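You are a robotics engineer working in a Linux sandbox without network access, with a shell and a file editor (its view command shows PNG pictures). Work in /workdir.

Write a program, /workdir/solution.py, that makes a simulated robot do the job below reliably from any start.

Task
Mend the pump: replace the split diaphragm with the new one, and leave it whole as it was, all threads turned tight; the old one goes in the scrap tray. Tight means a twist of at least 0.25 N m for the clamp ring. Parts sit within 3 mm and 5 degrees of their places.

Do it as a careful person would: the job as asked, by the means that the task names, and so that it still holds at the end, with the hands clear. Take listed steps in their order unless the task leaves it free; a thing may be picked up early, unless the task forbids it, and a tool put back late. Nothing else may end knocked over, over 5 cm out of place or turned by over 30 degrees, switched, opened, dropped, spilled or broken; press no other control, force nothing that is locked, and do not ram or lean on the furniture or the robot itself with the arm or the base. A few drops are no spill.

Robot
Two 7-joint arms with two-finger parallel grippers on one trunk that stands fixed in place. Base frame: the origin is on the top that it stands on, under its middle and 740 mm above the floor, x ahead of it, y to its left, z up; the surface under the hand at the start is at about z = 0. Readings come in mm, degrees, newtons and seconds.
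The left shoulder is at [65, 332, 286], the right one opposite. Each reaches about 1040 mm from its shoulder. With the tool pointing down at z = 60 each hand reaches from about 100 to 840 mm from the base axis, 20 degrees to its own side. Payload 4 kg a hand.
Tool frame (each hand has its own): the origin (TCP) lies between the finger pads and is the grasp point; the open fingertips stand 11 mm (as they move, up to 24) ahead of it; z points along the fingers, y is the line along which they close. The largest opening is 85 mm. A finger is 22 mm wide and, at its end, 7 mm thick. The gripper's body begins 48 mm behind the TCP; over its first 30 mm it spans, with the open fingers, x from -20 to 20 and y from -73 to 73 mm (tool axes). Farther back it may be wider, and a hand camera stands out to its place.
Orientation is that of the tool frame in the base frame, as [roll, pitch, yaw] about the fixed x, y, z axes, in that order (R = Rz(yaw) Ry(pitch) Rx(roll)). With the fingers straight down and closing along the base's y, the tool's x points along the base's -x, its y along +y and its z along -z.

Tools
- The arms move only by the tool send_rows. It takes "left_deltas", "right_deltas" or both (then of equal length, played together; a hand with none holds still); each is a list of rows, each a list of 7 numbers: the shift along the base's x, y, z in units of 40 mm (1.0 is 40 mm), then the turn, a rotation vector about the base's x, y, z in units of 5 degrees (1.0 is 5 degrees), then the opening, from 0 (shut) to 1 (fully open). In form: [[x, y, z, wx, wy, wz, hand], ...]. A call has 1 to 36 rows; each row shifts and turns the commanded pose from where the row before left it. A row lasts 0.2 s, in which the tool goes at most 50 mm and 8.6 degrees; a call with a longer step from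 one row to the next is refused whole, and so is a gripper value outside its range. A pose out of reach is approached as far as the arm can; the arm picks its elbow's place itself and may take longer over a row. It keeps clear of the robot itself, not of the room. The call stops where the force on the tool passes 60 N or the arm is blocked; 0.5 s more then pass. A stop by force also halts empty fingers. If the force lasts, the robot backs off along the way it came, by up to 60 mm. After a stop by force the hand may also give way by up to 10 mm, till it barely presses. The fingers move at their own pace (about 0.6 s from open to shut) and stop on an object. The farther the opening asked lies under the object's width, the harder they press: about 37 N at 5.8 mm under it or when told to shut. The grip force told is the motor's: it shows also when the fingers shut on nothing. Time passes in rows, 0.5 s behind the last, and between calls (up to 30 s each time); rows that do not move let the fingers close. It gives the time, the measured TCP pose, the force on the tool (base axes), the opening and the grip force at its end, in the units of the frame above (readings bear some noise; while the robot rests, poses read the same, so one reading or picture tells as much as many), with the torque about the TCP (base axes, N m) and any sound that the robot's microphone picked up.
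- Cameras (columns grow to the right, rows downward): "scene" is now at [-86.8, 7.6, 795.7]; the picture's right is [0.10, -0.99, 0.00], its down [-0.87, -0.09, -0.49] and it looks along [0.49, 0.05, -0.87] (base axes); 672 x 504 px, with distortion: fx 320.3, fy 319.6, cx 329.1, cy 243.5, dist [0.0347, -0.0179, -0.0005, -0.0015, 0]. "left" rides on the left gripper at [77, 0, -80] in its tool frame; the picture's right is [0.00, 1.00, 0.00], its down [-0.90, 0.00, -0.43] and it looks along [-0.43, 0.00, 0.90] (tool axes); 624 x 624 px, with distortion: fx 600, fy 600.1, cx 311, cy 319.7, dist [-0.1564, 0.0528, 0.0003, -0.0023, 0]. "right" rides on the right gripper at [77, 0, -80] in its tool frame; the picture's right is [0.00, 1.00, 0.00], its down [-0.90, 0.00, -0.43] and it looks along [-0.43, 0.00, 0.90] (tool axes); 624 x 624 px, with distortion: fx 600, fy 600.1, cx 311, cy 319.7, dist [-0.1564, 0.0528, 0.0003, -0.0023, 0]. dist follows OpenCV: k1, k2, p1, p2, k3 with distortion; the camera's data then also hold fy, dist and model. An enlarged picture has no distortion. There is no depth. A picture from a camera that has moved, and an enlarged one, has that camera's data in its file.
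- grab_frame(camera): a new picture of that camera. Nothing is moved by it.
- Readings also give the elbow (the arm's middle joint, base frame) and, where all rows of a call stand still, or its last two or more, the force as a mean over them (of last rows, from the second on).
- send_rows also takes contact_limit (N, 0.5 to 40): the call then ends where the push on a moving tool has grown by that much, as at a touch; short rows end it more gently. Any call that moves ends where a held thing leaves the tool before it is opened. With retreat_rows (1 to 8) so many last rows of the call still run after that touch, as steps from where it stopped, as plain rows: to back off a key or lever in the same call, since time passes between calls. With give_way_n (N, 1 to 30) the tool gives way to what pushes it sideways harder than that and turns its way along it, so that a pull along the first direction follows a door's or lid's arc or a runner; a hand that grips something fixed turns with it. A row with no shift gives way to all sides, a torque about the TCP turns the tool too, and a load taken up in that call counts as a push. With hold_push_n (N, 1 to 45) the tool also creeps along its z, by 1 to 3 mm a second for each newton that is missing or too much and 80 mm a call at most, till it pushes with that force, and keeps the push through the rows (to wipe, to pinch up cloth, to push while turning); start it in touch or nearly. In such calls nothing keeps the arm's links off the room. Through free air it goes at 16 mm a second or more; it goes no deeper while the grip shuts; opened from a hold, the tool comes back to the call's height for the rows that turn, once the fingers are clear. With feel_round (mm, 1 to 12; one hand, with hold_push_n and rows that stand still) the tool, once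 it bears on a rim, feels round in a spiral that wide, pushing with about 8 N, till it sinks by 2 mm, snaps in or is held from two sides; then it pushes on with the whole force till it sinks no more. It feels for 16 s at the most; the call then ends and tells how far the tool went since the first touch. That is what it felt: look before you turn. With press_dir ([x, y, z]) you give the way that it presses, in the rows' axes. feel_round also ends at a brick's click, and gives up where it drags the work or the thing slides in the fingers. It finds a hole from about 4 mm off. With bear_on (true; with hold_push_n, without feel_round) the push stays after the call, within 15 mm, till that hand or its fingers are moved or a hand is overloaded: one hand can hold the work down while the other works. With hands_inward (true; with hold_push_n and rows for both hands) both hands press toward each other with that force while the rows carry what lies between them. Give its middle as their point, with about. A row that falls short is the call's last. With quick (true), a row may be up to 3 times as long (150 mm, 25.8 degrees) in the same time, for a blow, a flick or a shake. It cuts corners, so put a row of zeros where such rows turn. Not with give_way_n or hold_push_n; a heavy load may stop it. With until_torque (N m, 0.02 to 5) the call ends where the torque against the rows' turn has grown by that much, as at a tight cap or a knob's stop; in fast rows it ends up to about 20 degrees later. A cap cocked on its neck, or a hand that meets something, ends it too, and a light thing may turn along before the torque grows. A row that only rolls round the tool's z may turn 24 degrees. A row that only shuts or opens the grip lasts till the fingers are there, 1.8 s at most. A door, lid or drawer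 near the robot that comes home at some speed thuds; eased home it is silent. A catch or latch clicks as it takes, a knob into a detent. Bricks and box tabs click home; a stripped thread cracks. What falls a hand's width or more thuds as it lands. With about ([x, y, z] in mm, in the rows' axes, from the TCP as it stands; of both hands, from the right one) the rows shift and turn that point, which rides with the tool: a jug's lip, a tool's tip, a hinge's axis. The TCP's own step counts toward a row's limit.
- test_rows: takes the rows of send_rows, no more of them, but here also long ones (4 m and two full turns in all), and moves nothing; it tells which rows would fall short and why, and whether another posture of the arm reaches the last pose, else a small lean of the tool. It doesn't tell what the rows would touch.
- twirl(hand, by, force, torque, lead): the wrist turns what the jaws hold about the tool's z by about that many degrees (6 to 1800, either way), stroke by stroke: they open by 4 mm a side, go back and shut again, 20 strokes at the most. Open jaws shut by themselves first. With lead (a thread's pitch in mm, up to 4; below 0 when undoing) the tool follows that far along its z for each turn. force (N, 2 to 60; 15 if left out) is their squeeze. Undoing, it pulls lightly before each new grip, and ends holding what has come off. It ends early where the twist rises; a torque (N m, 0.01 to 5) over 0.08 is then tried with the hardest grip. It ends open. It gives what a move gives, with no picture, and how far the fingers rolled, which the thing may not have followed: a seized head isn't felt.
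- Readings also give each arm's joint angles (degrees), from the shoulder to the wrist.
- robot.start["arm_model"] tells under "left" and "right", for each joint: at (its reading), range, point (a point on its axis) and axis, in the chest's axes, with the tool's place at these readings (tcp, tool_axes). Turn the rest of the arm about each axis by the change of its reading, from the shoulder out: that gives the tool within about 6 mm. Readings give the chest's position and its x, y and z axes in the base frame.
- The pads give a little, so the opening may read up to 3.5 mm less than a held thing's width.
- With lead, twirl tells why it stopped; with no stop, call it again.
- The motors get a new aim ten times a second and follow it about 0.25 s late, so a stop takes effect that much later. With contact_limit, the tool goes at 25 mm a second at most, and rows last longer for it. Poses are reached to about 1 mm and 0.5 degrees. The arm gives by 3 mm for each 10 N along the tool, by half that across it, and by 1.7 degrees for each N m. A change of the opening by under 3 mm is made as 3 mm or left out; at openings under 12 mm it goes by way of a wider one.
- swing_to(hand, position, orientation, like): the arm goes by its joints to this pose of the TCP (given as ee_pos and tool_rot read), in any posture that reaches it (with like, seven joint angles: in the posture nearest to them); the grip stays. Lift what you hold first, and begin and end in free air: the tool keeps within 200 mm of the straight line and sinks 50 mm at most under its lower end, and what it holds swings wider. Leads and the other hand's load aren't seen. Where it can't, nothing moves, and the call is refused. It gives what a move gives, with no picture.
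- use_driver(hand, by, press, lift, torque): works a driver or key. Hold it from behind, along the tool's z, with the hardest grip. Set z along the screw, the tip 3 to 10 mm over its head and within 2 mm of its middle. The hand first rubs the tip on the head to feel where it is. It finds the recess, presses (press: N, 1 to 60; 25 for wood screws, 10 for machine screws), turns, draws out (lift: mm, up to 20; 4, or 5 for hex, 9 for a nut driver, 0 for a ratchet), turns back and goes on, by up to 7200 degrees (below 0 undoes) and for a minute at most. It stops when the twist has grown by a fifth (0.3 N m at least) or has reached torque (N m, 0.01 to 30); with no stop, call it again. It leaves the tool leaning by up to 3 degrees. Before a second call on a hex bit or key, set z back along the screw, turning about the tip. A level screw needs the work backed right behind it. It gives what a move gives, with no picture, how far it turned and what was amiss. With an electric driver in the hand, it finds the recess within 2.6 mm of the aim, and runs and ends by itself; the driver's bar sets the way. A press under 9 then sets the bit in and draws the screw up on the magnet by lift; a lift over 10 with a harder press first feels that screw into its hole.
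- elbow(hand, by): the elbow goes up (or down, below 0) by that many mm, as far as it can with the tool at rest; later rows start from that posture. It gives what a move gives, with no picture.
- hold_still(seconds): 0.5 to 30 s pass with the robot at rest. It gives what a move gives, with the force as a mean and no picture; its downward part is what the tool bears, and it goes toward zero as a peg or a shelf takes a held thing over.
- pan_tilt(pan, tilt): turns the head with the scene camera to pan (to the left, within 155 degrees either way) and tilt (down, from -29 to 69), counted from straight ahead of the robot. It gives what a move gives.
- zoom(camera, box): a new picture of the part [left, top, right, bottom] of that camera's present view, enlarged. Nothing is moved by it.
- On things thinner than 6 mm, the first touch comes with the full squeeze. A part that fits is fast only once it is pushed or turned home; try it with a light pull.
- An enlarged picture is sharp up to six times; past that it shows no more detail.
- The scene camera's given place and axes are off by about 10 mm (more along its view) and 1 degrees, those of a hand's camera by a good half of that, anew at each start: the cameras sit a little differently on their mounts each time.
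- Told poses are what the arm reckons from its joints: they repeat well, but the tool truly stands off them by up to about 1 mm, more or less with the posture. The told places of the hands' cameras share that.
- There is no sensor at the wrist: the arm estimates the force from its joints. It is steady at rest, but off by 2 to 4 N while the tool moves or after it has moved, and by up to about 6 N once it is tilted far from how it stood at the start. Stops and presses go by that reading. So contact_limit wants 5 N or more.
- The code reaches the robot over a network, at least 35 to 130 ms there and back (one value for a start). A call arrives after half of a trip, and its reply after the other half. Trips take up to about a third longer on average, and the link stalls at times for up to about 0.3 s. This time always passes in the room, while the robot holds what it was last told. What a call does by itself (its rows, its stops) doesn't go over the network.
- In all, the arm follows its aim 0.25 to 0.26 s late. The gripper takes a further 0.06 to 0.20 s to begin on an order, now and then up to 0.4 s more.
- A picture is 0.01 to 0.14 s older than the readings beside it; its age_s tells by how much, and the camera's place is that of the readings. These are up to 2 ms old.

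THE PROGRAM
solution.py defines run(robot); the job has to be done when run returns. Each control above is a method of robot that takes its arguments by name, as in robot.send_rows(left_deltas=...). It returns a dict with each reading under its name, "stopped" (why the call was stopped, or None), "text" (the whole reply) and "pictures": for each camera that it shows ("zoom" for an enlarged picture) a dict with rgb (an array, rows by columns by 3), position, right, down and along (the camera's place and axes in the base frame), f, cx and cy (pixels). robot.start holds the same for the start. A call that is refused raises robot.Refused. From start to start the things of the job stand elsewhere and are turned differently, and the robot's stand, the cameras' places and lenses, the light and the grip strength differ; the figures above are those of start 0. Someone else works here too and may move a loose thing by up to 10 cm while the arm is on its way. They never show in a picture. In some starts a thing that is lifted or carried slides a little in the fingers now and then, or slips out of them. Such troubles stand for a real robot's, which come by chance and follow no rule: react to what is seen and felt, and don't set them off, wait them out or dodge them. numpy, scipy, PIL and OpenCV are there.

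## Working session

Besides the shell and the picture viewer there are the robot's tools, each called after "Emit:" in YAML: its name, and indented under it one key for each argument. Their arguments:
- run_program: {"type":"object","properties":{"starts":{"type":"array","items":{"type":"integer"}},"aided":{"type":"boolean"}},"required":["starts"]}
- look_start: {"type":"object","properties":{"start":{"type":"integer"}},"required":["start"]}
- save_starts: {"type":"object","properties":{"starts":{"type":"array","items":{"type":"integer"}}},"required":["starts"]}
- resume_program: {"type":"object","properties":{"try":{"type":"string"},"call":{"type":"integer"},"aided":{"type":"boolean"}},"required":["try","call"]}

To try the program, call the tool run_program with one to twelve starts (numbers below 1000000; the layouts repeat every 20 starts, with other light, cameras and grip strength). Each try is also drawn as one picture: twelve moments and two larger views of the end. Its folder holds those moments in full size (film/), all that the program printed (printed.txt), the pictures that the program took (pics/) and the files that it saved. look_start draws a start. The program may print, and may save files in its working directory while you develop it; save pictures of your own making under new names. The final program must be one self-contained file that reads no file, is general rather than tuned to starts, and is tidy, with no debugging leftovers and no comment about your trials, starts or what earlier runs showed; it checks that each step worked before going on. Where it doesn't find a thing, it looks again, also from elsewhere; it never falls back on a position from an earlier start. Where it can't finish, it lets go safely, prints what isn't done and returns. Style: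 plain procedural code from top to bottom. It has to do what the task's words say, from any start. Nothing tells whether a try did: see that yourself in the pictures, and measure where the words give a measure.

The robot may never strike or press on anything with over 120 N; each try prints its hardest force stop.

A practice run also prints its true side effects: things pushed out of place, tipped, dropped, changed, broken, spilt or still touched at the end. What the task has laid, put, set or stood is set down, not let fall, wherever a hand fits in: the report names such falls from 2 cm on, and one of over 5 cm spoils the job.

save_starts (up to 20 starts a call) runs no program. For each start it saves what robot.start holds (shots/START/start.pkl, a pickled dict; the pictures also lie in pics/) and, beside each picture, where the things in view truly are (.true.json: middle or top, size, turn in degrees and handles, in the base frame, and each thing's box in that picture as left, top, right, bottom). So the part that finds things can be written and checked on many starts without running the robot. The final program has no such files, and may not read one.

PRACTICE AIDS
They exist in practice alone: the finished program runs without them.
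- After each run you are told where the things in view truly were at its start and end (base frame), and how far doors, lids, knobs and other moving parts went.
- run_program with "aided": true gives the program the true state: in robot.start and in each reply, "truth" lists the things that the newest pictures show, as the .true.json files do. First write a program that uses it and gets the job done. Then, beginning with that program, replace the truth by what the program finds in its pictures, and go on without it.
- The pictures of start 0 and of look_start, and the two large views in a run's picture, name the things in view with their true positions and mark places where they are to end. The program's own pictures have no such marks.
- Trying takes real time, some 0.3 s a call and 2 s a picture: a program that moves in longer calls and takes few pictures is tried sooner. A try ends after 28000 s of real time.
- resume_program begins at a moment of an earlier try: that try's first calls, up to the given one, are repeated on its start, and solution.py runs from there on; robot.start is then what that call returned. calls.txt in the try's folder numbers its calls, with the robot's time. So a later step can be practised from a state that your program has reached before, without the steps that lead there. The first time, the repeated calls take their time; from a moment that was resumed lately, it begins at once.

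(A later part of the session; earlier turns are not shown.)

```bash
cd /workdir; cat src/b_see.py src/c_fit.py; cat src/y_res.py; cat mkres.py
```

```text
# ---------------------------------------------------------------- pictures

def make_view(picture):
    """A picture's camera model and its colour masks, judged against the bench's wood."""
    left, _, right = np.linalg.svd(np.array([picture['right'], picture['down'], picture['along']]).T)
    lens = np.array([[picture['f'], 0, picture['cx']], [0, picture['fy'], picture['cy']], [0, 0, 1]])
    log = np.log(cv2.GaussianBlur(picture['rgb'].astype(np.float32), (0, 0), 0.8) + 4)
    u, v, light = log[..., 0] - log[..., 1], log[..., 1] - log[..., 2], log[..., 1]
    glaring = log[..., 0] > np.log(250)
    woody = (u > 0.03) & (u < 0.5) & (v > 0.24) & (v < 0.85) & (light > 3.5)
    if (woody & ~glaring).any():
        u, v = (channel - np.median(channel[woody & ~glaring]) for channel in (u, v))
        light = light - np.median(light[woody])
    u[glaring] = np.maximum(u[glaring], 0)
    neutral = (v < -0.17) & (v > -0.5) & (abs(u + 0.16) < 0.2)
    masks = {
        'wood': (abs(u) < 0.14) & (v > -0.15) & (v < 0.25) & (light > -0.9),
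        'green': (u < -0.45) & (v > -0.25),
        TRAY: (abs(u) < 0.3) & (v > np.where(light > 0.15, 0.25, 0.55)),
        RING: (u > 0.5) & (v < 0.3),
        HEAD: (u < -0.23) & (v < -0.5),
        NEW: (u > np.where(glaring, 0.1, 0.28)) & (v > 0.36),
        BLOCK: neutral & (light > -0.6),
        OLD: neutral & (light < 0.4) & (light > -0.95),
    }
    return dict(centre=np.array(picture['position'], float), axes=left @ right, lens=lens,
                dist=np.array(picture['dist'], float), light=light, masks=masks)


def mounted(view, mount):
    """The view with its camera shifted and turned, in its own axes, by the mount's error."""
    return dict(view, centre=view['centre'] + view['axes'] @ mount[:3],
                axes=view['axes'] @ Rotation.from_rotvec(mount[3:], degrees=True).as_matrix())


def project(view, points):
    """Pixels of points; those behind the camera or far aside land outside the picture."""
    seen = (points - view['centre']) @ view['axes']
    x, y = np.moveaxis(np.clip(seen[..., :2] / np.maximum(seen[..., 2:], 1e-6), -1.4, 1.4), -1, 0)
    k1, k2, p1, p2, k3 = view['dist']
    r = x * x + y * y
    bent = np.stack([x * k + 2 * p1 * x * y + p2 * (r + 2 * x * x), y * k + p1 * (r + 2 * y * y) + 2 * p2 * x * y], -1)
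    return bent * view['lens'][[0, 1], [0, 1]] + view['lens'][:2, 2]


def undistort(view, pixels):
    if not len(pixels):
        return np.zeros((0, 2))
    return cv2.undistortPoints(np.array(pixels, float).reshape(-1, 1, 2), view['lens'], view['dist']).reshape(-1, 2)


def on_level(view, pixels, height):
    """Where the rays through these pixels meet the level at that height."""
    flat = undistort(view, pixels)
    rays = np.column_stack([flat, np.ones(len(flat))]) @ view['axes'].T
    return view['centre'] + rays * (height - view['centre'][2]) / np.minimum(rays[:, 2:], -0.05)


def sample(view, mask, points):
    """The mask's value at each point; false outside the picture."""
    column, row = np.moveaxis(np.rint(project(view, points)).astype(int), -1, 0)
    rows, columns = mask.shape
    inside = (column >= 0) & (column < columns) & (row >= 0) & (row < rows)
    return mask[np.clip(row, 0, rows - 1), np.clip(column, 0, columns - 1)] & inside


def blobs(mask, least):
    """The pixels (column, row) of each patch of the mask with at least so many, largest first."""
    count, labels, stats, _ = cv2.connectedComponentsWithStats(mask.astype(np.uint8))
    order = sorted((k for k in range(1, count) if stats[k, 4] >= least), key=lambda k: -stats[k, 4])
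    return [np.argwhere(labels == k)[:, ::-1] for k in order[:40]]


def footprint(view, pixels, height):
    """Middle, sides (longer first) and the long side's direction of a patch laid on a level."""
    hull = cv2.convexHull(pixels.astype(np.int32)).reshape(-1, 2)
    middle, sides, angle = cv2.minAreaRect(on_level(view, hull, height)[:, :2].astype(np.float32))
    return np.array(middle), np.sort(sides)[::-1], angle + (90 if sides[1] > sides[0] else 0)


# ---------------------------------------------------------------- finding the pump and what stands round it

def pump_candidates(views):
    """Places, best first, with a blue head over a red ring over a green plate on bare wood."""
    found = []
    for view in views:
        for pixels in blobs(view['masks'][HEAD], 20):
            place, sides, _ = footprint(view, pixels, 125)
            if not 25 < sides[0] < 95 or np.linalg.norm(place) > 1100:
                continue
            near_side = unit(angle_of(view['centre'][:2] - place) + np.arange(-80, 81, 10)).T
            score = 1
            for colour, radius, height in ((RING, 28, 104), ('green', 42, 8), ('wood', 105, 0)):
                points = np.column_stack([place + near_side * radius, np.full(len(near_side), height)])
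                score *= sample(view, view['masks'][colour], points).mean()
            if score > 0.03:
                found.append((score, place))
    return [place for _, place in sorted(found, key=lambda entry: -entry[0])]


def leaflet_points(leaflet, across, up):
    """Points on the face of leaflets [x, y, yaw], told by the middle of their front edge."""
    along = np.moveaxis(unit(leaflet[..., 2:]), 0, -1)
    back = along[..., ::-1] * [-1, 1]
    flat = leaflet[..., None, :2] + along * across[:, None] + back * (up * np.sin(LEAFLET_LEAN))[:, None]
    height = np.broadcast_to(np.maximum(up, 0) * np.cos(LEAFLET_LEAN), flat.shape[:-1])
    return np.concatenate([flat, height[..., None]], -1)


def leaflet_score(views, leaflets):
    """How well leaflets fit: a green panel with a printed head, paper elsewhere, wood before it."""
    patterns = (('green', [(t, h) for t in (62, 80, 168, 186) for h in (20, 50, 80, 110)]),
                (HEAD, [(t, h) for t in (116, 132) for h in (57, 73)]),
                (BLOCK, [(t, h) for t in (-200, -95, 40) for h in (8, 50, 100, 140, 200, 250)]
                 + [(t, 125) for t in (70, 100, 190)]),
                ('wood', [(t, -20) for t in range(-200, 201, 40)]))
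    score = 1
    for colour, pattern in patterns:
        points = leaflet_points(leaflets, *np.array(pattern, float).T)
        hits = np.array([sample(view, view['masks'][colour], points).mean(-1) for view in views])
        score = score * (0.05 + hits)
    return score.sum(0), score.max(0)


def border_score(views, leaflets):
    """How well the leaflets' lower and side edges part paper from wood."""
    score = 0
    for inward in (1, -1):
        depths = inward * np.array([3, 8, 18, 40])
        border = [(t, depth) for t in range(-180, 181, 40) for depth in depths]
        border += [(side * (LEAFLET_HALF_WIDTH - depth), h) for side in (-1, 1) for h in (30, 80, 130) for depth in depths]
        points = leaflet_points(leaflets, *np.array(border, float).T)
        for view in views:
            paper, wood = (sample(view, view['masks'][colour], points).mean(-1) for colour in (BLOCK, 'wood'))
            score = score + inward * (paper - wood)
    return score


def find_leaflet(views):
    """The standing leaflet as [x, y, yaw], or None. Its prints look like the parts."""
    guesses = [np.zeros((0, 3))]
    yaws = np.arange(0, 360, 6)
    for view in views:
        for pixels in blobs(view['masks'][HEAD], 8)[:10]:
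            print_place = on_level(view, pixels.mean(0), 65 * np.cos(LEAFLET_LEAN))[0, :2]
            edge = print_place - 124 * unit(yaws).T - 65 * np.sin(LEAFLET_LEAN) * unit(yaws + 90).T
            clear_of_pump = ((edge - world['pump']) * unit(yaws + 90).T).sum(1) > 20
            guesses.append(np.column_stack([edge, yaws])[clear_of_pump & (distance(print_place, world['pump']) > 70)])
    guesses = np.vstack(guesses)
    if not len(guesses):
        return None
    steps = np.stack(np.meshgrid(*[[0, -1, 1, -2, 2, -3, 3]] * 3), -1).reshape(-1, 3)
    for step in ([6, 6, 2], [2, 2, 0.7]):
        guesses = guesses[leaflet_score(views, guesses)[0].argmax()] + steps * step
    total, best = leaflet_score(views, guesses)
    if best[total.argmax()] < 0.15:
        return None
    leaflet = guesses[total.argmax()]
    for step in ([10, 10, 3], [5, 5, 1.5], [2, 2, 0.6]):
        guesses = leaflet + steps * step
        leaflet = guesses[(border_score(views, guesses) - 0.002 * abs(steps).sum(1)).argmax()]
    return leaflet


def leaflet_mask(view):
    """The pixels that the leaflet's face covers, with a small margin."""
    mask = np.zeros(view['light'].shape, np.uint8)
    if world.get('leaflet') is not None:
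        across, up = np.meshgrid(np.arange(-215, 216, 10.0), np.arange(-4, 317, 10.0))
        points = leaflet_points(world['leaflet'], across.ravel(), up.ravel())
        pixels = project(view, points)[(points - view['centre']) @ view['axes'][:, 2] > 20]
        pixels = pixels[(abs(pixels - view['lens'][:2, 2]) < 450).all(1)]
        if len(pixels) > 2:
            cv2.fillConvexPoly(mask, cv2.convexHull(pixels.astype(np.int32)), 1)
    return mask > 0


def part_candidates(view, name):
    """Foot and spin, on the bench, of each patch that has about the part's colour and size."""
    size = 2 * PARTS[name]['radius']
    found = []
    for pixels in blobs(view['masks'][name] & ~leaflet_mask(view), 25):
        place, sides, angle = footprint(view, pixels, PARTS[name]['height'] / 2)
        solid = len(pixels) > 0.3 * cv2.contourArea(cv2.convexHull(pixels.astype(np.int32)))
        cut_off = pixels.min() == 0 or (pixels.max(0) + 1 == view['light'].shape[::-1]).any()
        if name in (BLOCK, OLD) and (cut_off or np.linalg.norm(place) < 110):
            continue  # the robot is grey, too
        if not (solid and 0.55 * size < sides[0] < 2.2 * size and sides[1] > 0.25 * size):
            continue
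        around = circle(sides[0] * 0.6 + 8, 0, *place)
        ground = sum(sample(view, view['masks'][colour], around).mean() for colour in ('wood', TRAY, 'green'))
        if ground > 0.3 and distance(place, world['pump']) < 700:
            found.append((np.r_[place, 0], angle))
    return found


# ---------------------------------------------------------------- measuring a part

def solids(name):
    """The part's convex pieces, each as the points of its circles."""
    return [np.vstack([circle(*rim) for rim in piece]) for piece in PARTS[name]['pieces']]


def points_of(name, foot, turn):
    return turn.apply(np.vstack(solids(name))) + foot


def middle_of(name, foot, turn):
    return foot + turn.apply([0, 0, PARTS[name]['height'] / 2])


def tilt_of(turn):
    return np.degrees(np.arccos(np.clip(turn.as_matrix()[2, 2], -1, 1)))


def spin_of(turn):
    return angle_of(turn.apply([1, 0, 0]))


def on_pump(name):
    return distance(parts[name]['foot'], world['pump']) < 45 and parts[name]['foot'][2] > 50


def flatten(view, points):
    seen = (points - view['centre']) @ view['axes']
    return seen[:, :2] / seen[:, 2:]


def dark_spots(view, near, scale):
    """Pixels at the middles of the round dark spots, 4 to 8 mm across, within a region."""
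    size = int(11 * scale) | 1
    depth = cv2.morphologyEx(view['light'], cv2.MORPH_BLACKHAT, cv2.getStructuringElement(cv2.MORPH_ELLIPSE, (size, size)))
    found = []
    for pixels in blobs((depth > 0.7) & near, 6 * scale ** 2):
        narrow, wide = 4 * np.sqrt(np.linalg.eigvalsh(np.cov(pixels.T))) / scale
        if narrow > 2.8 and wide < 10 and len(pixels) > 0.72 * narrow * wide * scale ** 2:
            found.append(pixels.mean(0))
    return np.reshape(found, (-1, 2))


def evidence(view, name, middle, collar=None):
    """The outline and the marks of the part that shows about there, as undistorted image points.

    collar is the height of the pump's rim, if the part stands in it and is partly hidden by it.
    """
    shape = PARTS[name]
    away = np.linalg.norm(middle - view['centre'])
    scale = view['lens'][0, 0] / away
    column, row = project(view, middle)
    rows, columns = np.indices(view['light'].shape)
    radii = np.hypot(columns - column, rows - row) / (shape['radius'] * scale)
    hidden = view['fingers'] | leaflet_mask(view) if name in (BLOCK, OLD) else view['fingers']  # these don't show on paper
    patch = np.zeros(radii.shape, bool)
    for pixels in blobs(ndimage.binary_opening(view['masks'][name] & ~hidden & (radii < 2.3), iterations=2), 25 * scale ** 2):
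        if np.median(radii[pixels[:, 1], pixels[:, 0]]) < 1.5:
            patch[pixels[:, 1], pixels[:, 0]] = True
    patch |= ndimage.binary_closing(patch, iterations=3)
    holes = ndimage.binary_fill_holes(patch | hidden) & ~patch & ~hidden
    patch |= holes & ~ndimage.binary_opening(holes, iterations=6) if shape['bore'] else holes
    shown = ~ndimage.binary_dilation(hidden, iterations=3, border_value=1) & (radii < 2.2)
    if name == RING:
        shown &= ~ndimage.binary_dilation(view['masks'][HEAD], iterations=8)
    edges = np.vstack([np.argwhere((patch[:, 1:] != patch[:, :-1]) & shown[:, 1:])[:, ::-1] + [0.5, 0],
                       np.argwhere((patch[1:] != patch[:-1]) & shown[1:])[:, ::-1] + [0, 0.5]])
    if name != RING and collar is not None:
        edges = edges[abs(distance(on_level(view, edges, collar), world['pump']) - BORE_RADIUS) > 1.8]
    edges = edges[np.linspace(0, len(edges) - 1, 160 if len(edges) > 60 else 0).astype(int)]
    marks = dark_spots(view, (radii < 1.6) & ~view['fingers'], scale) if shape['marks'] else np.zeros((0, 2))
    if not len(edges) and len(marks) < 3:
        return None
    return dict(view=view, away=away, outline=undistort(view, edges), marks=undistort(view, marks), mark_pixels=marks)


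def outline_gaps(seen, name, foot, turn):
    """How far each point of the outline lies outside the part's silhouette, were it there."""
    ways = circle(1, 0)[:, :2].T
    extents = seen['outline'] @ ways
    matrix = seen.get('squash', np.eye(3)) @ turn.as_matrix()

    def outside(points):
        return (extents - (flatten(seen['view'], points @ matrix.T + foot) @ ways).max(0)).max(1)

    gaps = np.min([outside(points) for points in solids(name)], 0)
    if PARTS[name]['bore']:
        gaps = np.maximum(gaps, -np.max([outside(circle(*rim)) for rim in PARTS[name]['bore']], 0))
    return gaps * seen['away']


def mark_gaps(seen, name, foot, turn):
    """The offset of each spot that was seen from the nearest of the part's marks."""
    if not len(seen['marks']):
        return np.zeros((0, 2))
    offsets = seen['marks'][:, None] - flatten(seen['view'], turn.apply(PARTS[name]['marks']) + foot)
    nearest = np.linalg.norm(offsets, axis=2).argmin(1)
    return offsets[np.arange(len(offsets)), nearest] * seen['away']


def softened(gaps, scale):
    """Gaps whose squares grow only slowly beyond the scale, so that stray points count little."""
    return np.sign(gaps) * np.sqrt(np.log1p((gaps / scale) ** 2)) * scale


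def fit_part(name, sights, foot, turn, firmness):
    """The part's foot and turn near the guess, with the shares of its outline and marks that fit.
< truncated lines 306-386 >
...AAAAAkQAAAAAAAACRAwAofAMZILEDS8X2CVVw2QMAKHwDGSDxAONi8ChsHQkAPSBeAlDZFQAAAAAAAAElAwAofAMZITEBg/wPg/wFQQLhmE8B7rVFAxpoCRBgKU0CEKTpP2CdUQKLBxPh8gVVAQDr0KYIMV0BoKRtArb9YQESEBxdLk1pAwAofAMZIXEBwAhXbnhpeQGD/A+D/AWBAtajNdngAYUA42LwKGwdiQLupo4eWFGNAhCk6T9gnZEAPSBeAlDZlQGdp2Ly23WVAACoRh4RlZUCEKTpP2CdkQNmrWox66mJAuGYTwHutYUALYUhf8XBgQEfTPKDvaV5ARm4d42rzW0D0u9a2vn5ZQEA69CmCDFdASehbQJOdVEByXUo0RTNSQCjykElun09AcBDTzQLtSkDS8X2CVVxGQDjYvAobB0JAwAofAMZIPEAAAAAAAAA0QAAAAAAAACRAAAAAAAAAJEDACh8AxkgsQNLxfYJVXDZAwAofAMZIPEA42LwKGwdCQA9IF4CUNkVAAAAAAAAASUDACh8AxkhMQCjykElun09AXnXeIUDFUEA42LwKGwdSQMEIkU6PhlNAD0gXgJQ2VUBAOvQpggxXQGgpG0Ctv1hARIQHF0uTWkCml55qH4FcQBj0cxIyhF5A898/H0pMYECUP/kClV1hQE+pGk6+dGJAZFcVIAhyY0CEKTpP2CdkQKf42YbczWRAosHE+HyBZUDUH7X7OFlkQPcMIQkPH2NAmvDI5rPlYUAjDcEeVa1gQGzcieBc7F5Appeeah+BXECF94PRyxlaQJ61LLeSt1dAzJnZkilcVUDGmgJEGApTQF513iFAxVBAiowgUZ4nTUAAAAAAAABJQAAAAAAAAERAAAAAAAAAPkAAAAAAAAA0QAAAAAAAACRAAAAAAAAAJEDACh8AxkgsQNLxfYJVXDZAwAofAMZIPEA42LwKGwdCQA9IF4CUNkVAAAAAAAAASUBwENPNAu1KQIqMIFGeJ01AYP8D4P8BUEC4ZhPAe61RQMEIkU6PhlNAD0gXgJQ2VUBAOvQpggxXQAAAAAAAAFlAVUQbkKgKW0CKjCBRniddQB0V3VAtU19AXnXeIUDFYEC4ZhPAe61hQE+pGk6+dGJAu6mjh5YUY0BYl/rtpMNjQNPVEuZjgGRASehbQJOdZEDQSCBkvGdjQHJdSjRFM2JAtajNdngAYUAo8pBJbp9fQFgWiwgCQ11AcBDTzQLtWkD6K7zcRJ9YQNLxfYJVXFZAAAAAAAAAVEAAAAAAAIBRQAAAAAAAAE5AAAAAAAAASUAAAAAAAABEQAAAAAAAAD5AAAAAAAAANEAAAAAAAAAkQAAAAAAAACRAwAofAMZILEDS8X2CVVw2QMAKHwDGSDxAONi8ChsHQkBJ6FtAk51EQNLxfYJVXEZAAAAAAAAASUDACh8AxkhMQGD/A+D/AVBAuGYTwHutUUDBCJFOj4ZTQKLBxPh8gVVAESn7d7+VV0CqINQKNL1ZQEZuHeNq81tAcAIV254aXkAY7CLA3tFfQF513iFAxWBAlD/5ApVdYUA42LwKGwdiQAAAAAAAwGJAwQiRTo+GY0DUH7X7OFlkQFiX+u2kw2NAnUYOWiSVYkCWnlKRFWlhQAAAAAAAQGBAAAAAAAAAXkAAAAAAAIBbQAAAAAAAAFlAAAAAAACAVkAAAAAAAABUQAAAAAAAgFFAAAAAAAAATkAAAAAAAABJQAAAAAAAAERAAAAAAAAAPkAAAAAAAAA0QAAAAAAAACRAAAAAAAAAJEDACh8AxkgsQNLxfYJVXDZAwAofAMZIPEAo8pBJbp8/QDjYvAobB0JAD0gXgJQ2RUAAAAAAAABJQMAKHwDGSExAYP8D4P8BUEA42LwKGwdSQIQpOk/YJ1RA0vF9glVcVkD6K7zcRJ9YQESEBxdLk1pAwAofAMZIXEBwAhXbnhpeQB0V3VAtU19A898/H0pMYEC1qM12eABhQGcan/UNxGFAnUYOWiSVYkBkVxUgCHJjQIw4P4H9CWRAzTuqo6fKYkD6gfP9aYthQPPfPx9KTGBAcAIV254aXkDaVPXyB51bQGz0K5/rH1lALXYQTXKjVkCEKTpP2CdUQLhmE8B7rVFAR9M8oO9pTkD0u9a2vn5JQEnoW0CTnURAKPKQSW6fP0DS8X2CVVw2QMAKHwDGSCxAAAAAAAAAJEAAAAAAAAAkQMAKHw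DGSCxAAAAAAAAANEDS8X2CVVw2QMAKHwDGSDxAONi8ChsHQkAPSBeAlDZFQAAAAAAAAElAiowgUZ4nTUBedd4hQMVQQMaaAkQYClNAD0gXgJQ2VUBAOvQpggxXQGgpG0Ctv1hARIQHF0uTWkBGbh3javNbQIqMIFGeJ11AGPRzEjKEXkBg/wPg/wFgQHCTxuEo0WBAuGYTwHutYUCdRg5aJJViQGRXFSAIcmNA2atajHrqYkC4ZhPAe61hQAthSF/xcGBAR9M8oO9pXkBGbh3javNbQPS71ra+fllAQDr0KYIMV0BJ6FtAk51UQHJdSjRFM1JAKPKQSW6fT0BwENPNAu1KQNLxfYJVXEZAONi8ChsHQkDACh8Axkg8QAAAAAAAADRAAAAAAAAAJEAAAAAAAAAkQAAAAAAAACRAwAofAMZILEDS8X2CVVw2QMAKHwDGSDxAONi8ChsHQkDS8X2CVVxGQHAQ080C7UpAKPKQSW6fT0C4ZhPAe61RQMEIkU6PhlNAD0gXgJQ2VUBAOvQpggxXQPorvNxEn1hAqiDUCjS9WUBVRBuQqApbQKaXnmofgVxAcAIV254aXkAY7CLA3tFfQHCTxuEo0WBAuGYTwHutYUCdRg5aJJViQJ1GDloklWJAuGYTwHutYUAjDcEeVa1gQGzcieBc7F5Appeeah+BXECF94PRyxlaQJ61LLeSt1dAzJnZkilcVUDGmgJEGApTQF513iFAxVBAiowgUZ4nTUAAAAAAAABJQAAAAAAAAERAAAAAAAAAPkAAAAAAAAA0QAAAAAAAACRAAAAAAAAAJEDACh8AxkgsQNLxfYJVXDZAKPKQSW6fP0BJ6FtAk51EQAAAAAAAAElAwAofAMZITEBg/wPg/wFQQLhmE8B7rVFAwQiRTo+GU0APSBeAlDZVQNLxfYJVXFZAESn7d7+VV0AAAAAAAABZQESEBxdLk1pAwAofAMZIXEBwAhXbnhpeQBjsIsDe0V9AcJPG4SjRYEC4ZhPAe61hQLhmE8B7rWFAcJPG4SjRYEAY7CLA3tFfQHACFdueGl5AwAofAMZIXEBEhAcXS5NaQPorvNxEn1hA0vF9glVcVkAAAAAAAABUQAAAAAAAgFFAAAAAAAAATkAAAAAAAABJQAAAAAAAAERAAAAAAAAAPkAAAAAAAAA0QAAAAAAAACRAAAAAAAAAJEAAAAAAAAA0QMAKHwDGSDxAONi8ChsHQkAPSBeAlDZFQAAAAAAAAElAwAofAMZITEBg/wPg/wFQQLhmE8B7rVFAxpoCRBgKU0CEKTpP2CdUQKLBxPh8gVVAQDr0KYIMV0BoKRtArb9YQESEBxdLk1pAwAofAMZIXEBwAhXbnhpeQBjsIsDe0V9AcJPG4SjRYEBwk8bhKNFgQBjsIsDe0V9AcAIV254aXkDACh8AxkhcQESEBxdLk1pAaCkbQK2/WEBAOvQpggxXQA9IF4CUNlVAwQiRTo+GU0AAAAAAAIBRQAAAAAAAAE5AAAAAAAAASUAAAAAAAABEQAAAAAAAAD5AAAAAAAAANEAAAAAAAAAkQAAAAAAAACRAwAofAMZILEDS8X2CVVw2QMAKHwDGSDxAONi8ChsHQkAPSBeAlDZFQAAAAAAAAElAwAofAMZITEAo8pBJbp9PQF513iFAxVBAONi8ChsHUkDBCJFOj4ZTQA9IF4CUNlVAQDr0KYIMV0BoKRtArb9YQESEBxdLk1pAwAofAMZIXEBwAhXbnhpeQBjsIsDe0V9AGOwiwN7RX0BwAhXbnhpeQMAKHwDGSFxARIQHF0uTWkBoKRtArb9YQEA69CmCDFdAD0gXgJQ2VUDBCJFOj4ZTQLhmE8B7rVFAYP8D4P8BUEDACh8AxkhMQAAAAAAAAElAAAAAAAAAREAAAAAAAAA+QAAAAAAAADRAAAAAAAAAJEAAAAAAAAAkQMAKHwDGSCxA0vF9glVcNkDACh8Axkg8QDjYvAobB0JAD0gXgJQ2RUAAAAAAAABJQHAQ080C7UpAiowgUZ4nTUBg/wPg/wFQQLhmE8B7rVFAwQiRTo+GU0APSBeAlDZVQEA69CmCDFdAaCkbQK2/WEBEhAcXS5NaQMAKHwDGSFxAcAIV254aXkBwAhXbnhpeQMAKHwDGSFxARIQHF0uTWkBoKRtArb9YQEA69CmCDFdAD0gXgJQ2VUDBCJFOj4ZTQLhmE8B7rVFAYP8D4P8BUEDACh8AxkhMQAAAAAAAAElAD0gXgJQ2RUA42LwKGwdCQMAKHwDGSDxA0vF9glVcNkDACh8AxkgsQAAAAAAAACRAAAAAAAAAJEDACh8AxkgsQNLxfYJVXDZAwAofAMZIPEA42LwKGwdCQEnoW0CTnURA0vF9glVcRkAAAAAAAABJQMAKHw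DGSExAYP8D4P8BUEC4ZhPAe61RQMEIkU6PhlNAD0gXgJQ2VUBAOvQpggxXQGgpG0Ctv1hARIQHF0uTWkDACh8AxkhcQMAKHwDGSFxARIQHF0uTWkBoKRtArb9YQEA69CmCDFdAD0gXgJQ2VUDBCJFOj4ZTQLhmE8B7rVFAYP8D4P8BUEDACh8AxkhMQAAAAAAAAElAD0gXgJQ2RUA42LwKGwdCQMAKHwDGSDxA0vF9glVcNkDACh8AxkgsQAAAAAAAACRAAAAAAAAAJEDACh8AxkgsQNLxfYJVXDZAwAofAMZIPEAo8pBJbp8/QDjYvAobB0JAD0gXgJQ2RUAAAAAAAABJQMAKHwDGSExAYP8D4P8BUEC4ZhPAe61RQMEIkU6PhlNAD0gXgJQ2VUBAOvQpggxXQGgpG0Ctv1hARIQHF0uTWkBEhAcXS5NaQGgpG0Ctv1hAQDr0KYIMV0APSBeAlDZVQMEIkU6PhlNAuGYTwHutUUBg/wPg/wFQQMAKHwDGSExAAAAAAAAASUAPSBeAlDZFQDjYvAobB0JAwAofAMZIPEDS8X2CVVw2QMAKHwDGSCxAAAAAAAAAJEAAAAAAAAAkQMAKHwDGSCxAAAAAAAAANEDS8X2CVVw2QMAKHwDGSDxAONi8ChsHQkAPSBeAlDZFQAAAAAAAAElAwAofAMZITEBg/wPg/wFQQLhmE8B7rVFAwQiRTo+GU0APSBeAlDZVQEA69CmCDFdAaCkbQK2/WEBoKRtArb9YQEA69CmCDFdAD0gXgJQ2VUDBCJFOj4ZTQLhmE8B7rVFAYP8D4P8BUEDACh8AxkhMQAAAAAAAAElAD0gXgJQ2RUA42LwKGwdCQMAKHwDGSDxA0vF9glVcNkDACh8AxkgsQAAAAAAAACRAAAAAAAAAJEAAAAAAAAAkQMAKHwDGSCxA0vF9glVcNkDACh8Axkg8QDjYvAobB0JAD0gXgJQ2RUAAAAAAAABJQMAKHwDGSExAYP8D4P8BUEC4ZhPAe61RQMEIkU6PhlNAD0gXgJQ2VUBAOvQpggxXQEA69CmCDFdAD0gXgJQ2VUDBCJFOj4ZTQLhmE8B7rVFAYP8D4P8BUEDACh8AxkhMQAAAAAAAAElAD0gXgJQ2RUA42LwKGwdCQMAKHwDGSDxA0vF9glVcNkDACh8AxkgsQAAAAAAAACRAAAAAAAAAJEDACh8AxkgsQNLxfYJVXDZAwAofAMZIPEA42LwKGwdCQA9IF4CUNkVAAAAAAAAASUDACh8AxkhMQGD/A+D/AVBAuGYTwHutUUDBCJFOj4ZTQA9IF4CUNlVAD0gXgJQ2VUDBCJFOj4ZTQLhmE8B7rVFAYP8D4P8BUEDACh8AxkhMQAAAAAAAAElAD0gXgJQ2RUA42LwKGwdCQMAKHwDGSDxA0vF9glVcNkDACh8AxkgsQAAAAAAAACRAAAAAAAAAJEDACh8AxkgsQNLxfYJVXDZAwAofAMZIPEA42LwKGwdCQA9IF4CUNkVAAAAAAAAASUDACh8AxkhMQGD/A+D/AVBAuGYTwHutUUDBCJFOj4ZTQMEIkU6PhlNAuGYTwHutUUBg/wPg/wFQQMAKHwDGSExAAAAAAAAASUAPSBeAlDZFQDjYvAobB0JAwAofAMZIPEDS8X2CVVw2QMAKHwDGSCxAAAAAAAAAJEAAAAAAAAAkQMAKHwDGSCxA0vF9glVcNkDACh8Axkg8QDjYvAobB0JAD0gXgJQ2RUAAAAAAAABJQMAKHwDGSExAYP8D4P8BUEC4ZhPAe61RQLhmE8B7rVFAYP8D4P8BUEDACh8AxkhMQAAAAAAAAElAD0gXgJQ2RUA42LwKGwdCQMAKHwDGSDxA0vF9glVcNkDACh8AxkgsQAAAAAAAACRAAAAAAAAAJEDACh8AxkgsQNLxfYJVXDZAwAofAMZIPEA42LwKGwdCQA9IF4CUNkVAAAAAAAAASUDACh8AxkhMQGD/A+D/AVBAYP8D4P8BUEDACh8AxkhMQAAAAAAAAElAD0gXgJQ2RUA42LwKGwdCQMAKHwDGSDxA0vF9glVcNkDACh8AxkgsQAAAAAAAACRAAAAAAAAAJEDACh8AxkgsQNLxfYJVXDZAwAofAMZIPEA42LwKGwdCQA9IF4CUNkVAAAAAAAAASUDACh8AxkhMQMAKHwDGSExAAAAAAAAASUAPSBeAlDZFQDjYvAobB0JAwAofAMZIPEDS8X2CVVw2QMAKHwDGSCxAAAAAAAAAJEAAAAAAAAAkQMAKHwDGSCxA0vF9glVcNkDACh8Axkg8QDjYvAobB0JAD0gXgJQ2RUAAAAAAAABJQAAAAAAAAElAD0gXgJQ2RUA42LwKGwdCQMAKHwDGSDxA0vF9glVcNkDACh8AxkgsQAAAAA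AAACRAAAAAAAAAJEDACh8AxkgsQNLxfYJVXDZAwAofAMZIPEA42LwKGwdCQA9IF4CUNkVASehbQJOdREA42LwKGwdCQMAKHwDGSDxA0vF9glVcNkDACh8AxkgsQAAAAAAAACRAAAAAAAAAJEDACh8AxkgsQNLxfYJVXDZAwAofAMZIPEA42LwKGwdCQCjykElunz9AwAofAMZIPEDS8X2CVVw2QMAKHwDGSCxAAAAAAAAAJEAAAAAAAAAkQMAKHwDGSCxA0vF9glVcNkDACh8Axkg8QNLxfYJVXDZAAAAAAAAANEDACh8AxkgsQAAAAAAAACRAAAAAAAAAJEDACh8AxkgsQAAAAAAAADRAwAofAMZILEAAAAAAAAAkQAAAAAAAACRAAAAAAAAAJEAAAAAAAAAkQAAAAAAAACRAlHSUYowLbGFzdCBzZWF0ZWSUTnV9lCiMCnNjcmFwIHRyYXmUfZQojARmb290lGgYaBpLAIWUaByHlFKUKEsBSwOFlGgiiUMYTLm30Y1DbUCzBLrYsTw1wFStGK79LTE/lHSUYowEdHVybpSMIXNjaXB5LnNwYXRpYWwudHJhbnNmb3JtLl9yb3RhdGlvbpSMCFJvdGF0aW9ulJOUKYGUaBhoGksAhZRoHIeUUpQoSwFLAUsEhpRoDIlDIAAAAAAAAAAAAAAAAAAAAAA9yUeP/I7tPyFtPL7OhNg/lHSUYoiGlGKMB291dGxpbmWUaAZoDEMIzczMzMzM6T+UhpRSlIwFbWFya3OUaAZoDEMIAAAAAAAAAACUhpRSlHWMDW5ldyBkaWFwaHJhZ22UfZQoaFhoGGgaSwCFlGgch5RSlChLAUsDhZRoIolDGCKpY9s2NXlAeV58feI2bcBg9Go//P9VQJR0lGJoX2hiKYGUaBhoGksAhZRoHIeUUpQoSwFLAUsEhpRoDIlDIAAAAAAAAAAAAAAAAAAAAACsEH3rODvjP5/cH1iTk+k/lHSUYoiGlGJoa2gGaAxDCAAAAAAAAPA/lIaUUpRob2gGaAxDCAAAAAAAAAAAlIaUUpR1jA9zcGxpdCBkaWFwaHJhZ22UfZQoaFhoGGgaSwCFlGgch5RSlChLAUsDhZRoIolDGFFSxwwHOG1AUenrTkf4NcCCqkrFWvsPQJR0lGJoX2hiKYGUaBhoGksAhZRoHIeUUpQoSwFLAUsEhpRoDIlDIAAAAAAAAAAAAAAAAAAAAADXx/D/s7XtPw5xRg/Bxtc/lHSUYoiGlGJoa2gGaAxDCAAAAAAAAPA/lIaUUpRob2gGaAxDCAAAAAAAAAAAlIaUUpR1aBJ9lChoWGgYaBpLAIWUaByHlFKUKEsBSwOFlGgiiUMYou79+0czeUANqGf89TZtwJVdA0AmAFdAlHSUYmhfaGIpgZRoGGgaSwCFlGgch5RSlChLAUsBSwSGlGgMiUMgAAAAAAAAAAAAAAAAAAAAAMrsJ1m55+8/i9xTqpOxsz+UdJRiiIaUYmhraAZoDEMIAAAAAAAA8D+UhpRSlGhvaAZoDEMIAAAAAAAA8D+UhpRSlHVoA32UKGhYaBhoGksAhZRoHIeUUpQoSwFLA4WUaCKJQxgAAADAPHhfQAAAAEDa3HLAAAAAAAAAAACUdJRiaF9oYimBlGgYaBpLAIWUaByHlFKUKEsBSwFLBIaUaAyJQyAAAAAAAAAAAAAAAAAAAAAASRxfsfrJ7T8pLdgbamDXP5R0lGKIhpRidYwKY2xhbXAgcmluZ5R9lChoWGgYaBpLAIWUaByHlFKUKEsBSwOFlGgiiUMYbyhcTj2GdkCVcCmeA8d3wPAgHfI1nk4/lHSUYmhfaGIpgZRoGGgaSwCFlGgch5RSlChLAUsBSwSGlGgMiUMgAAAAAAAAAAAAAAAAAAAAAENaIm9rPLW/ww0nDcTj7z+UdJRiiIaUYmhraAZoDEMIAAAAAAAA8D+UhpRSlGhvaAZoDEMIAAAAAAAAAACUhpRSlHV1fZQojARzaWRllIwFcmlnaHSUjAVyZXBseZR9lCiMB3N0b3BwZWSUTowEdGV4dJRYTQMAAGNsb2NrOiAzNDIuMwpsZWZ0X2VlX3BvczogWzMwOS4yLCAyMTcuNywgMzkwLjBdCmxlZnRfdG9vbF9yb3Q6IFstMTc5LjgsIC0wLjIsIC0xNjAuM10KbGVmdF9mdF9mb3JjZTogWy0wLjUsIC0xLjAsIDAuNF0KbGVmdF9tZWFuIGZvcmNlOiBbLTAuNiwgLTAuOTksIDAuNDNdCmxlZnRfbW9tZW50OiBbMC4xNCwgLTAuMjUsIDAuMjZdCmxlZnRfZmluZ2VyX2dhcDogODUuMApsZWZ0X2dyYXNwX2ZvcmNlOiAwLjAKbGVmdF9qb2ludCBhbmdsZXM6IF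syNi43LCAtNS42LCAyLjYsIDk2LjYsIDAuMCwgODkuMSwgMTM2LjNdCmxlZnRfZWxib3c6IFsyNi4wLCAzNTIuOSwgNzA0LjhdCnJpZ2h0X2VlX3BvczogWzI3Ni4xLCAtMjI3LjQsIDEzMi41XQpyaWdodF90b29sX3JvdDogWy0xNzkuOCwgLTAuMSwgMTEuNF0KcmlnaHRfZnRfZm9yY2U6IFswLjAsIC0wLjMsIDAuM10KcmlnaHRfbWVhbiBmb3JjZTogWzAuMTQsIC0wLjMsIDAuMzddCnJpZ2h0X21vbWVudDogWzAuMDQsIDAuMjIsIC0wLjJdCnJpZ2h0X2Zpbmdlcl9nYXA6IDg1LjAKcmlnaHRfZ3Jhc3BfZm9yY2U6IDAuMQpyaWdodF9qb2ludCBhbmdsZXM6IFstMTAuMSwgMTIuMCwgLTQwLjAsIDEzNi40LCAxMy4yLCAzNC45LCAtMjguN10KcmlnaHRfZWxib3c6IFsxNDAuOCwgLTM1MS4yLCA2OTcuOV0KcmlnaHQgam9pbnRzIGFsbG93IGEgdHVybiBhYm91dCB0aGUgdG9vbCdzIHogb2Y6IFsxNjAuMCwgLTI5MC4wXQpjaGVzdCBwb3NpdGlvbjogWzAuMCwgMC4wLCAyODUuOV0KY2hlc3QgYXhlczogW1sxLjAsIDAuMCwgMC4wXSwgWzAuMCwgMS4wLCAwLjBdLCBbMC4wLCAwLjAsIDEuMF1dCmhlYWQgcGFuLCB0aWx0OiBbLTQwLjAsIDU5LjBdlIwFY2xvY2uUR0B1ZMzMzMzNjAtsZWZ0X2VlX3Bvc5RdlChHQHNTMzMzMzNHQGs2ZmZmZmZHQHhgAAAAAABljA1sZWZ0X3Rvb2xfcm90lF2UKEfAZnmZmZmZmke/yZmZmZmZmkfAZAmZmZmZmmWMDWxlZnRfZnRfZm9yY2WUXZQoR7/gAAAAAAAAR7/wAAAAAAAARz/ZmZmZmZmaZYwPbGVmdF9tZWFuIGZvcmNllF2UKEe/4zMzMzMzM0e/764UeuFHrkc/24UeuFHrhWWMC2xlZnRfbW9tZW50lF2UKEc/weuFHrhR7Ee/0AAAAAAAAEc/0KPXCj1wpGWMD2xlZnRfZmluZ2VyX2dhcJRHQFVAAAAAAACMEGxlZnRfZ3Jhc3BfZm9yY2WURwAAAAAAAAAAjBFsZWZ0X2pvaW50IGFuZ2xlc5RdlChHQDqzMzMzMzNHwBZmZmZmZmZHQATMzMzMzM1HQFgmZmZmZmZHAAAAAAAAAABHQFZGZmZmZmZHQGEJmZmZmZpljApsZWZ0X2VsYm93lF2UKEdAOgAAAAAAAEdAdg5mZmZmZkdAhgZmZmZmZmWMDHJpZ2h0X2VlX3Bvc5RdlChHQHFBmZmZmZpHwGxszMzMzM1HQGCQAAAAAABljA5yaWdodF90b29sX3JvdJRdlChHwGZ5mZmZmZpHv7mZmZmZmZpHQCbMzMzMzM1ljA5yaWdodF9mdF9mb3JjZZRdlChHAAAAAAAAAABHv9MzMzMzMzNHP9MzMzMzMzNljBByaWdodF9tZWFuIGZvcmNllF2UKEc/weuFHrhR7Ee/0zMzMzMzM0c/164UeuFHrmWMDHJpZ2h0X21vbWVudJRdlChHP6R64UeuFHtHP8wo9cKPXClHv8mZmZmZmZpljBByaWdodF9maW5nZXJfZ2FwlEdAVUAAAAAAAIwRcmlnaHRfZ3Jhc3BfZm9yY2WURz+5mZmZmZmajBJyaWdodF9qb2ludCBhbmdsZXOUXZQoR8AkMzMzMzMzR0AoAAAAAAAAR8BEAAAAAAAAR0BhDMzMzMzNR0AqZmZmZmZmR0BBczMzMzMzR8A8szMzMzMzZYwLcmlnaHRfZWxib3eUXZQoR0BhmZmZmZmaR8B18zMzMzMzR0CFzzMzMzMzZYwvcmlnaHQgam9pbnRzIGFsbG93IGEgdHVybiBhYm91dCB0aGUgdG9vbCdzIHogb2aUXZQoR0BkAAAAAAAAR8ByIAAAAAAAZYwOY2hlc3QgcG9zaXRpb26UXZQoRwAAAAAAAAAARwAAAAAAAAAAR0Bx3mZmZmZmZYwKY2hlc3QgYXhlc5RdlChdlChHP/AAAAAAAABHAAAAAAAAAABHAAAAAAAAAABlXZQoRwAAAAAAAAAARz/wAAAAAAAARwAAAAAAAAAAZV2UKEcAAAAAAAAAAEcAAAAAAAAAAEc/8AAAAAAAAGVljA5oZWFkIHBhbiwgdGlsdJRdlChHwEQAAAAAAABHQE2AAAAAAABljAV0cnV0aJRdlCh9lCiMBG5hbWWUjA1uZXcgZGlhcGhyYWdtlIwGY2VudHJllF2UKEdAeUAAAAAAAEfAbSAAAAAAAEdAWIAAAA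AAAGWMBHNpemWUXZQoR0BEgAAAAAAAR0BEgAAAAAAAR0A0AAAAAAAAZYwDeWF3lEdARIAAAAAAAIwEdGlsdJRLAIwKZm9vdF90b3BfepRdlChHQFYAAAAAAABHQFsAAAAAAABldX2UKGoQAQAAjAlwdW1wIGhlYWSUahIBAABdlChHQGAgAAAAAABHwHLQAAAAAABHQDUAAAAAAABlahQBAABdlChHQEiAAAAAAABHQEiAAAAAAABHQEcAAAAAAABlahYBAABHwGUAAAAAAABqFwEAAEtiahgBAABdlChHwDAAAAAAAABHQE0AAAAAAABldX2UKGoQAQAAjApjbGFtcCByaW5nlGoSAQAAXZQoR0B2kAAAAAAAR8B3wAAAAAAAR0AiAAAAAAAAZWoUAQAAXZQoR0BNAAAAAAAAR0BNAAAAAAAAR0AyAAAAAAAAZWoWAQAAR0BIAAAAAAAAahcBAABLAGoYAQAAXZQoRwAAAAAAAAAAR0AyAAAAAAAAZXV9lChqEAEAAIwRc2NyYXAgdHJheSBpbnNpZGWUjAN0b3CUXZQoR0BtIAAAAAAAR8A0AAAAAAAAR0AQAAAAAAAAZWoUAQAAXZQoR0BeAAAAAAAAR0BWgAAAAAAAZWoWAQAAR8BHAAAAAAAAdX2UKGoQAQAAjApzY3JhcCB0cmF5lGoSAQAAXZQoR0BtIAAAAAAAR8A0AAAAAAAAR0AqAAAAAAAAZWoUAQAAXZQoR0BgQAAAAAAAR0BZAAAAAAAAR0A6AAAAAAAAZWoWAQAAR8BHAAAAAAAAahcBAABLAGoYAQAAXZQoRwAAAAAAAAAAR0A6AAAAAAAAZXV9lChqEAEAAIwMcHVtcCBsZWFmbGV0lGoSAQAAXZQoR0B/QAAAAAAAR8A+AAAAAAAAR0BgoAAAAAAAZWoUAQAAXZQoR0B6QAAAAAAAR0BoIAAAAAAAR0BwkAAAAAAAZWoWAQAAR8BEAAAAAAAAahcBAABLAGoYAQAAXZQoRwAAAAAAAAAAR0BwkAAAAAAAZXVldYwEaGVsZJROjAVtb3VudJRoGGgaSwCFlGgch5RSlChLAUsGhZRoIolDMIlbAxwtsgbAmd7QaeSB9j+d/ITdVKEmQK9/wz1c+2k/sdMJg6IT7L/V7k0s5KrFP5R0lGKMDGZhaWxlZF9ncmlwc5RdlIwHb3BlbmluZ5RHQFVAAAAAAACMA2FpbZRoGGgaSwCFlGgch5RSlChLAUsFhZRoIolDKAAAAAAAOHFAMzMzMzNzbMAAAAAAAKBgQM3MzMzMzCZAAAAAAAAAAACUdJRiaF9oYimBlGgYaBpLAIWUaByHlFKUKEsBSwFLBIaUaAyJQyCX9FXHftfvP/nu/uQEbbk/0ywu+twLXDzb+Ek+z4+RPJR0lGKIhpRijANnYXCUR0BFQAAAAAAAjAlsb2FkX2Zvb3SUaBhoGksAhZRoHIeUUpQoSwFLA4WUaCKJQxi/R4b1BL3avwAAAAAAAAAAwSaJW1KZPECUdJRijAlsb2FkX3R1cm6UaGIpgZRoGGgaSwCFlGgch5RSlChLAUsBSwSGlGgMiUMgMRf1/xCy5r+4ocqUD4/mPzrGLINFSmk/InK5fTnqQ7+UdJRiiIaUYnWHlC4='))
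    world.update(w); parts.update(p); arm.update(a); arm['reply'] = robot.hold_still(seconds=0.5)
get_ready = _restore
_wea = with_either_arm; _ON = []
def with_either_arm(robot, step, *a):
    if ' '.join([step.__name__, *a]) == 'put_in pump head': _ON.append(1)
    if _ON: return _wea(robot, step, *a)
# usage: mkres.py run idx first_step  -> src/y_res.py (state as of log entry idx)
from viz import *
import base64
run,idx,first=sys.argv[1],int(sys.argv[2]),sys.argv[3]
L=load(run); e=L[idx]; s=run.split('start')[1]
st=pickle.load(open(f'shots/{s}/start.pkl','rb'))
views=[make_view(st['pictures'][c]) for c in ('scene','left','right')]+[mounted(make_view(dict(x['pic'],rgb=cv2.imdecode(x['png'],1))),L[8]['arm']['mount']) for x in L[:7] if 'measure_pump' in x['stack']]
world.update(e['world']); map_bench(views); world.setdefault('last seated',None)
blob=base64.b64encode(pickle.dumps((dict(world),e['parts'],e['arm']))).decode()
open('src/y_res.py','w').write(f'''
import pickle as _p, base64 as _b
def _restore(robot):
    w, p, a = _p.loads(_b.b64decode({blob!r}))
    world.update(w); parts.update(p); arm.update(a); arm['reply'] = robot.hold_still(seconds=0.5)
get_ready = _restore
_wea = with_either_arm; _ON = []
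def with_either_arm(robot, step, *a):
    if ' '.join([step.__name__, *a]) == {first!r}: _ON.append(1)
    if _ON: return _wea(robot, step, *a)
''')
print(e['call'], e['arm']['aim'], {k:(v['foot'],v.get('lost')) for k,v in e['parts'].items()})
```

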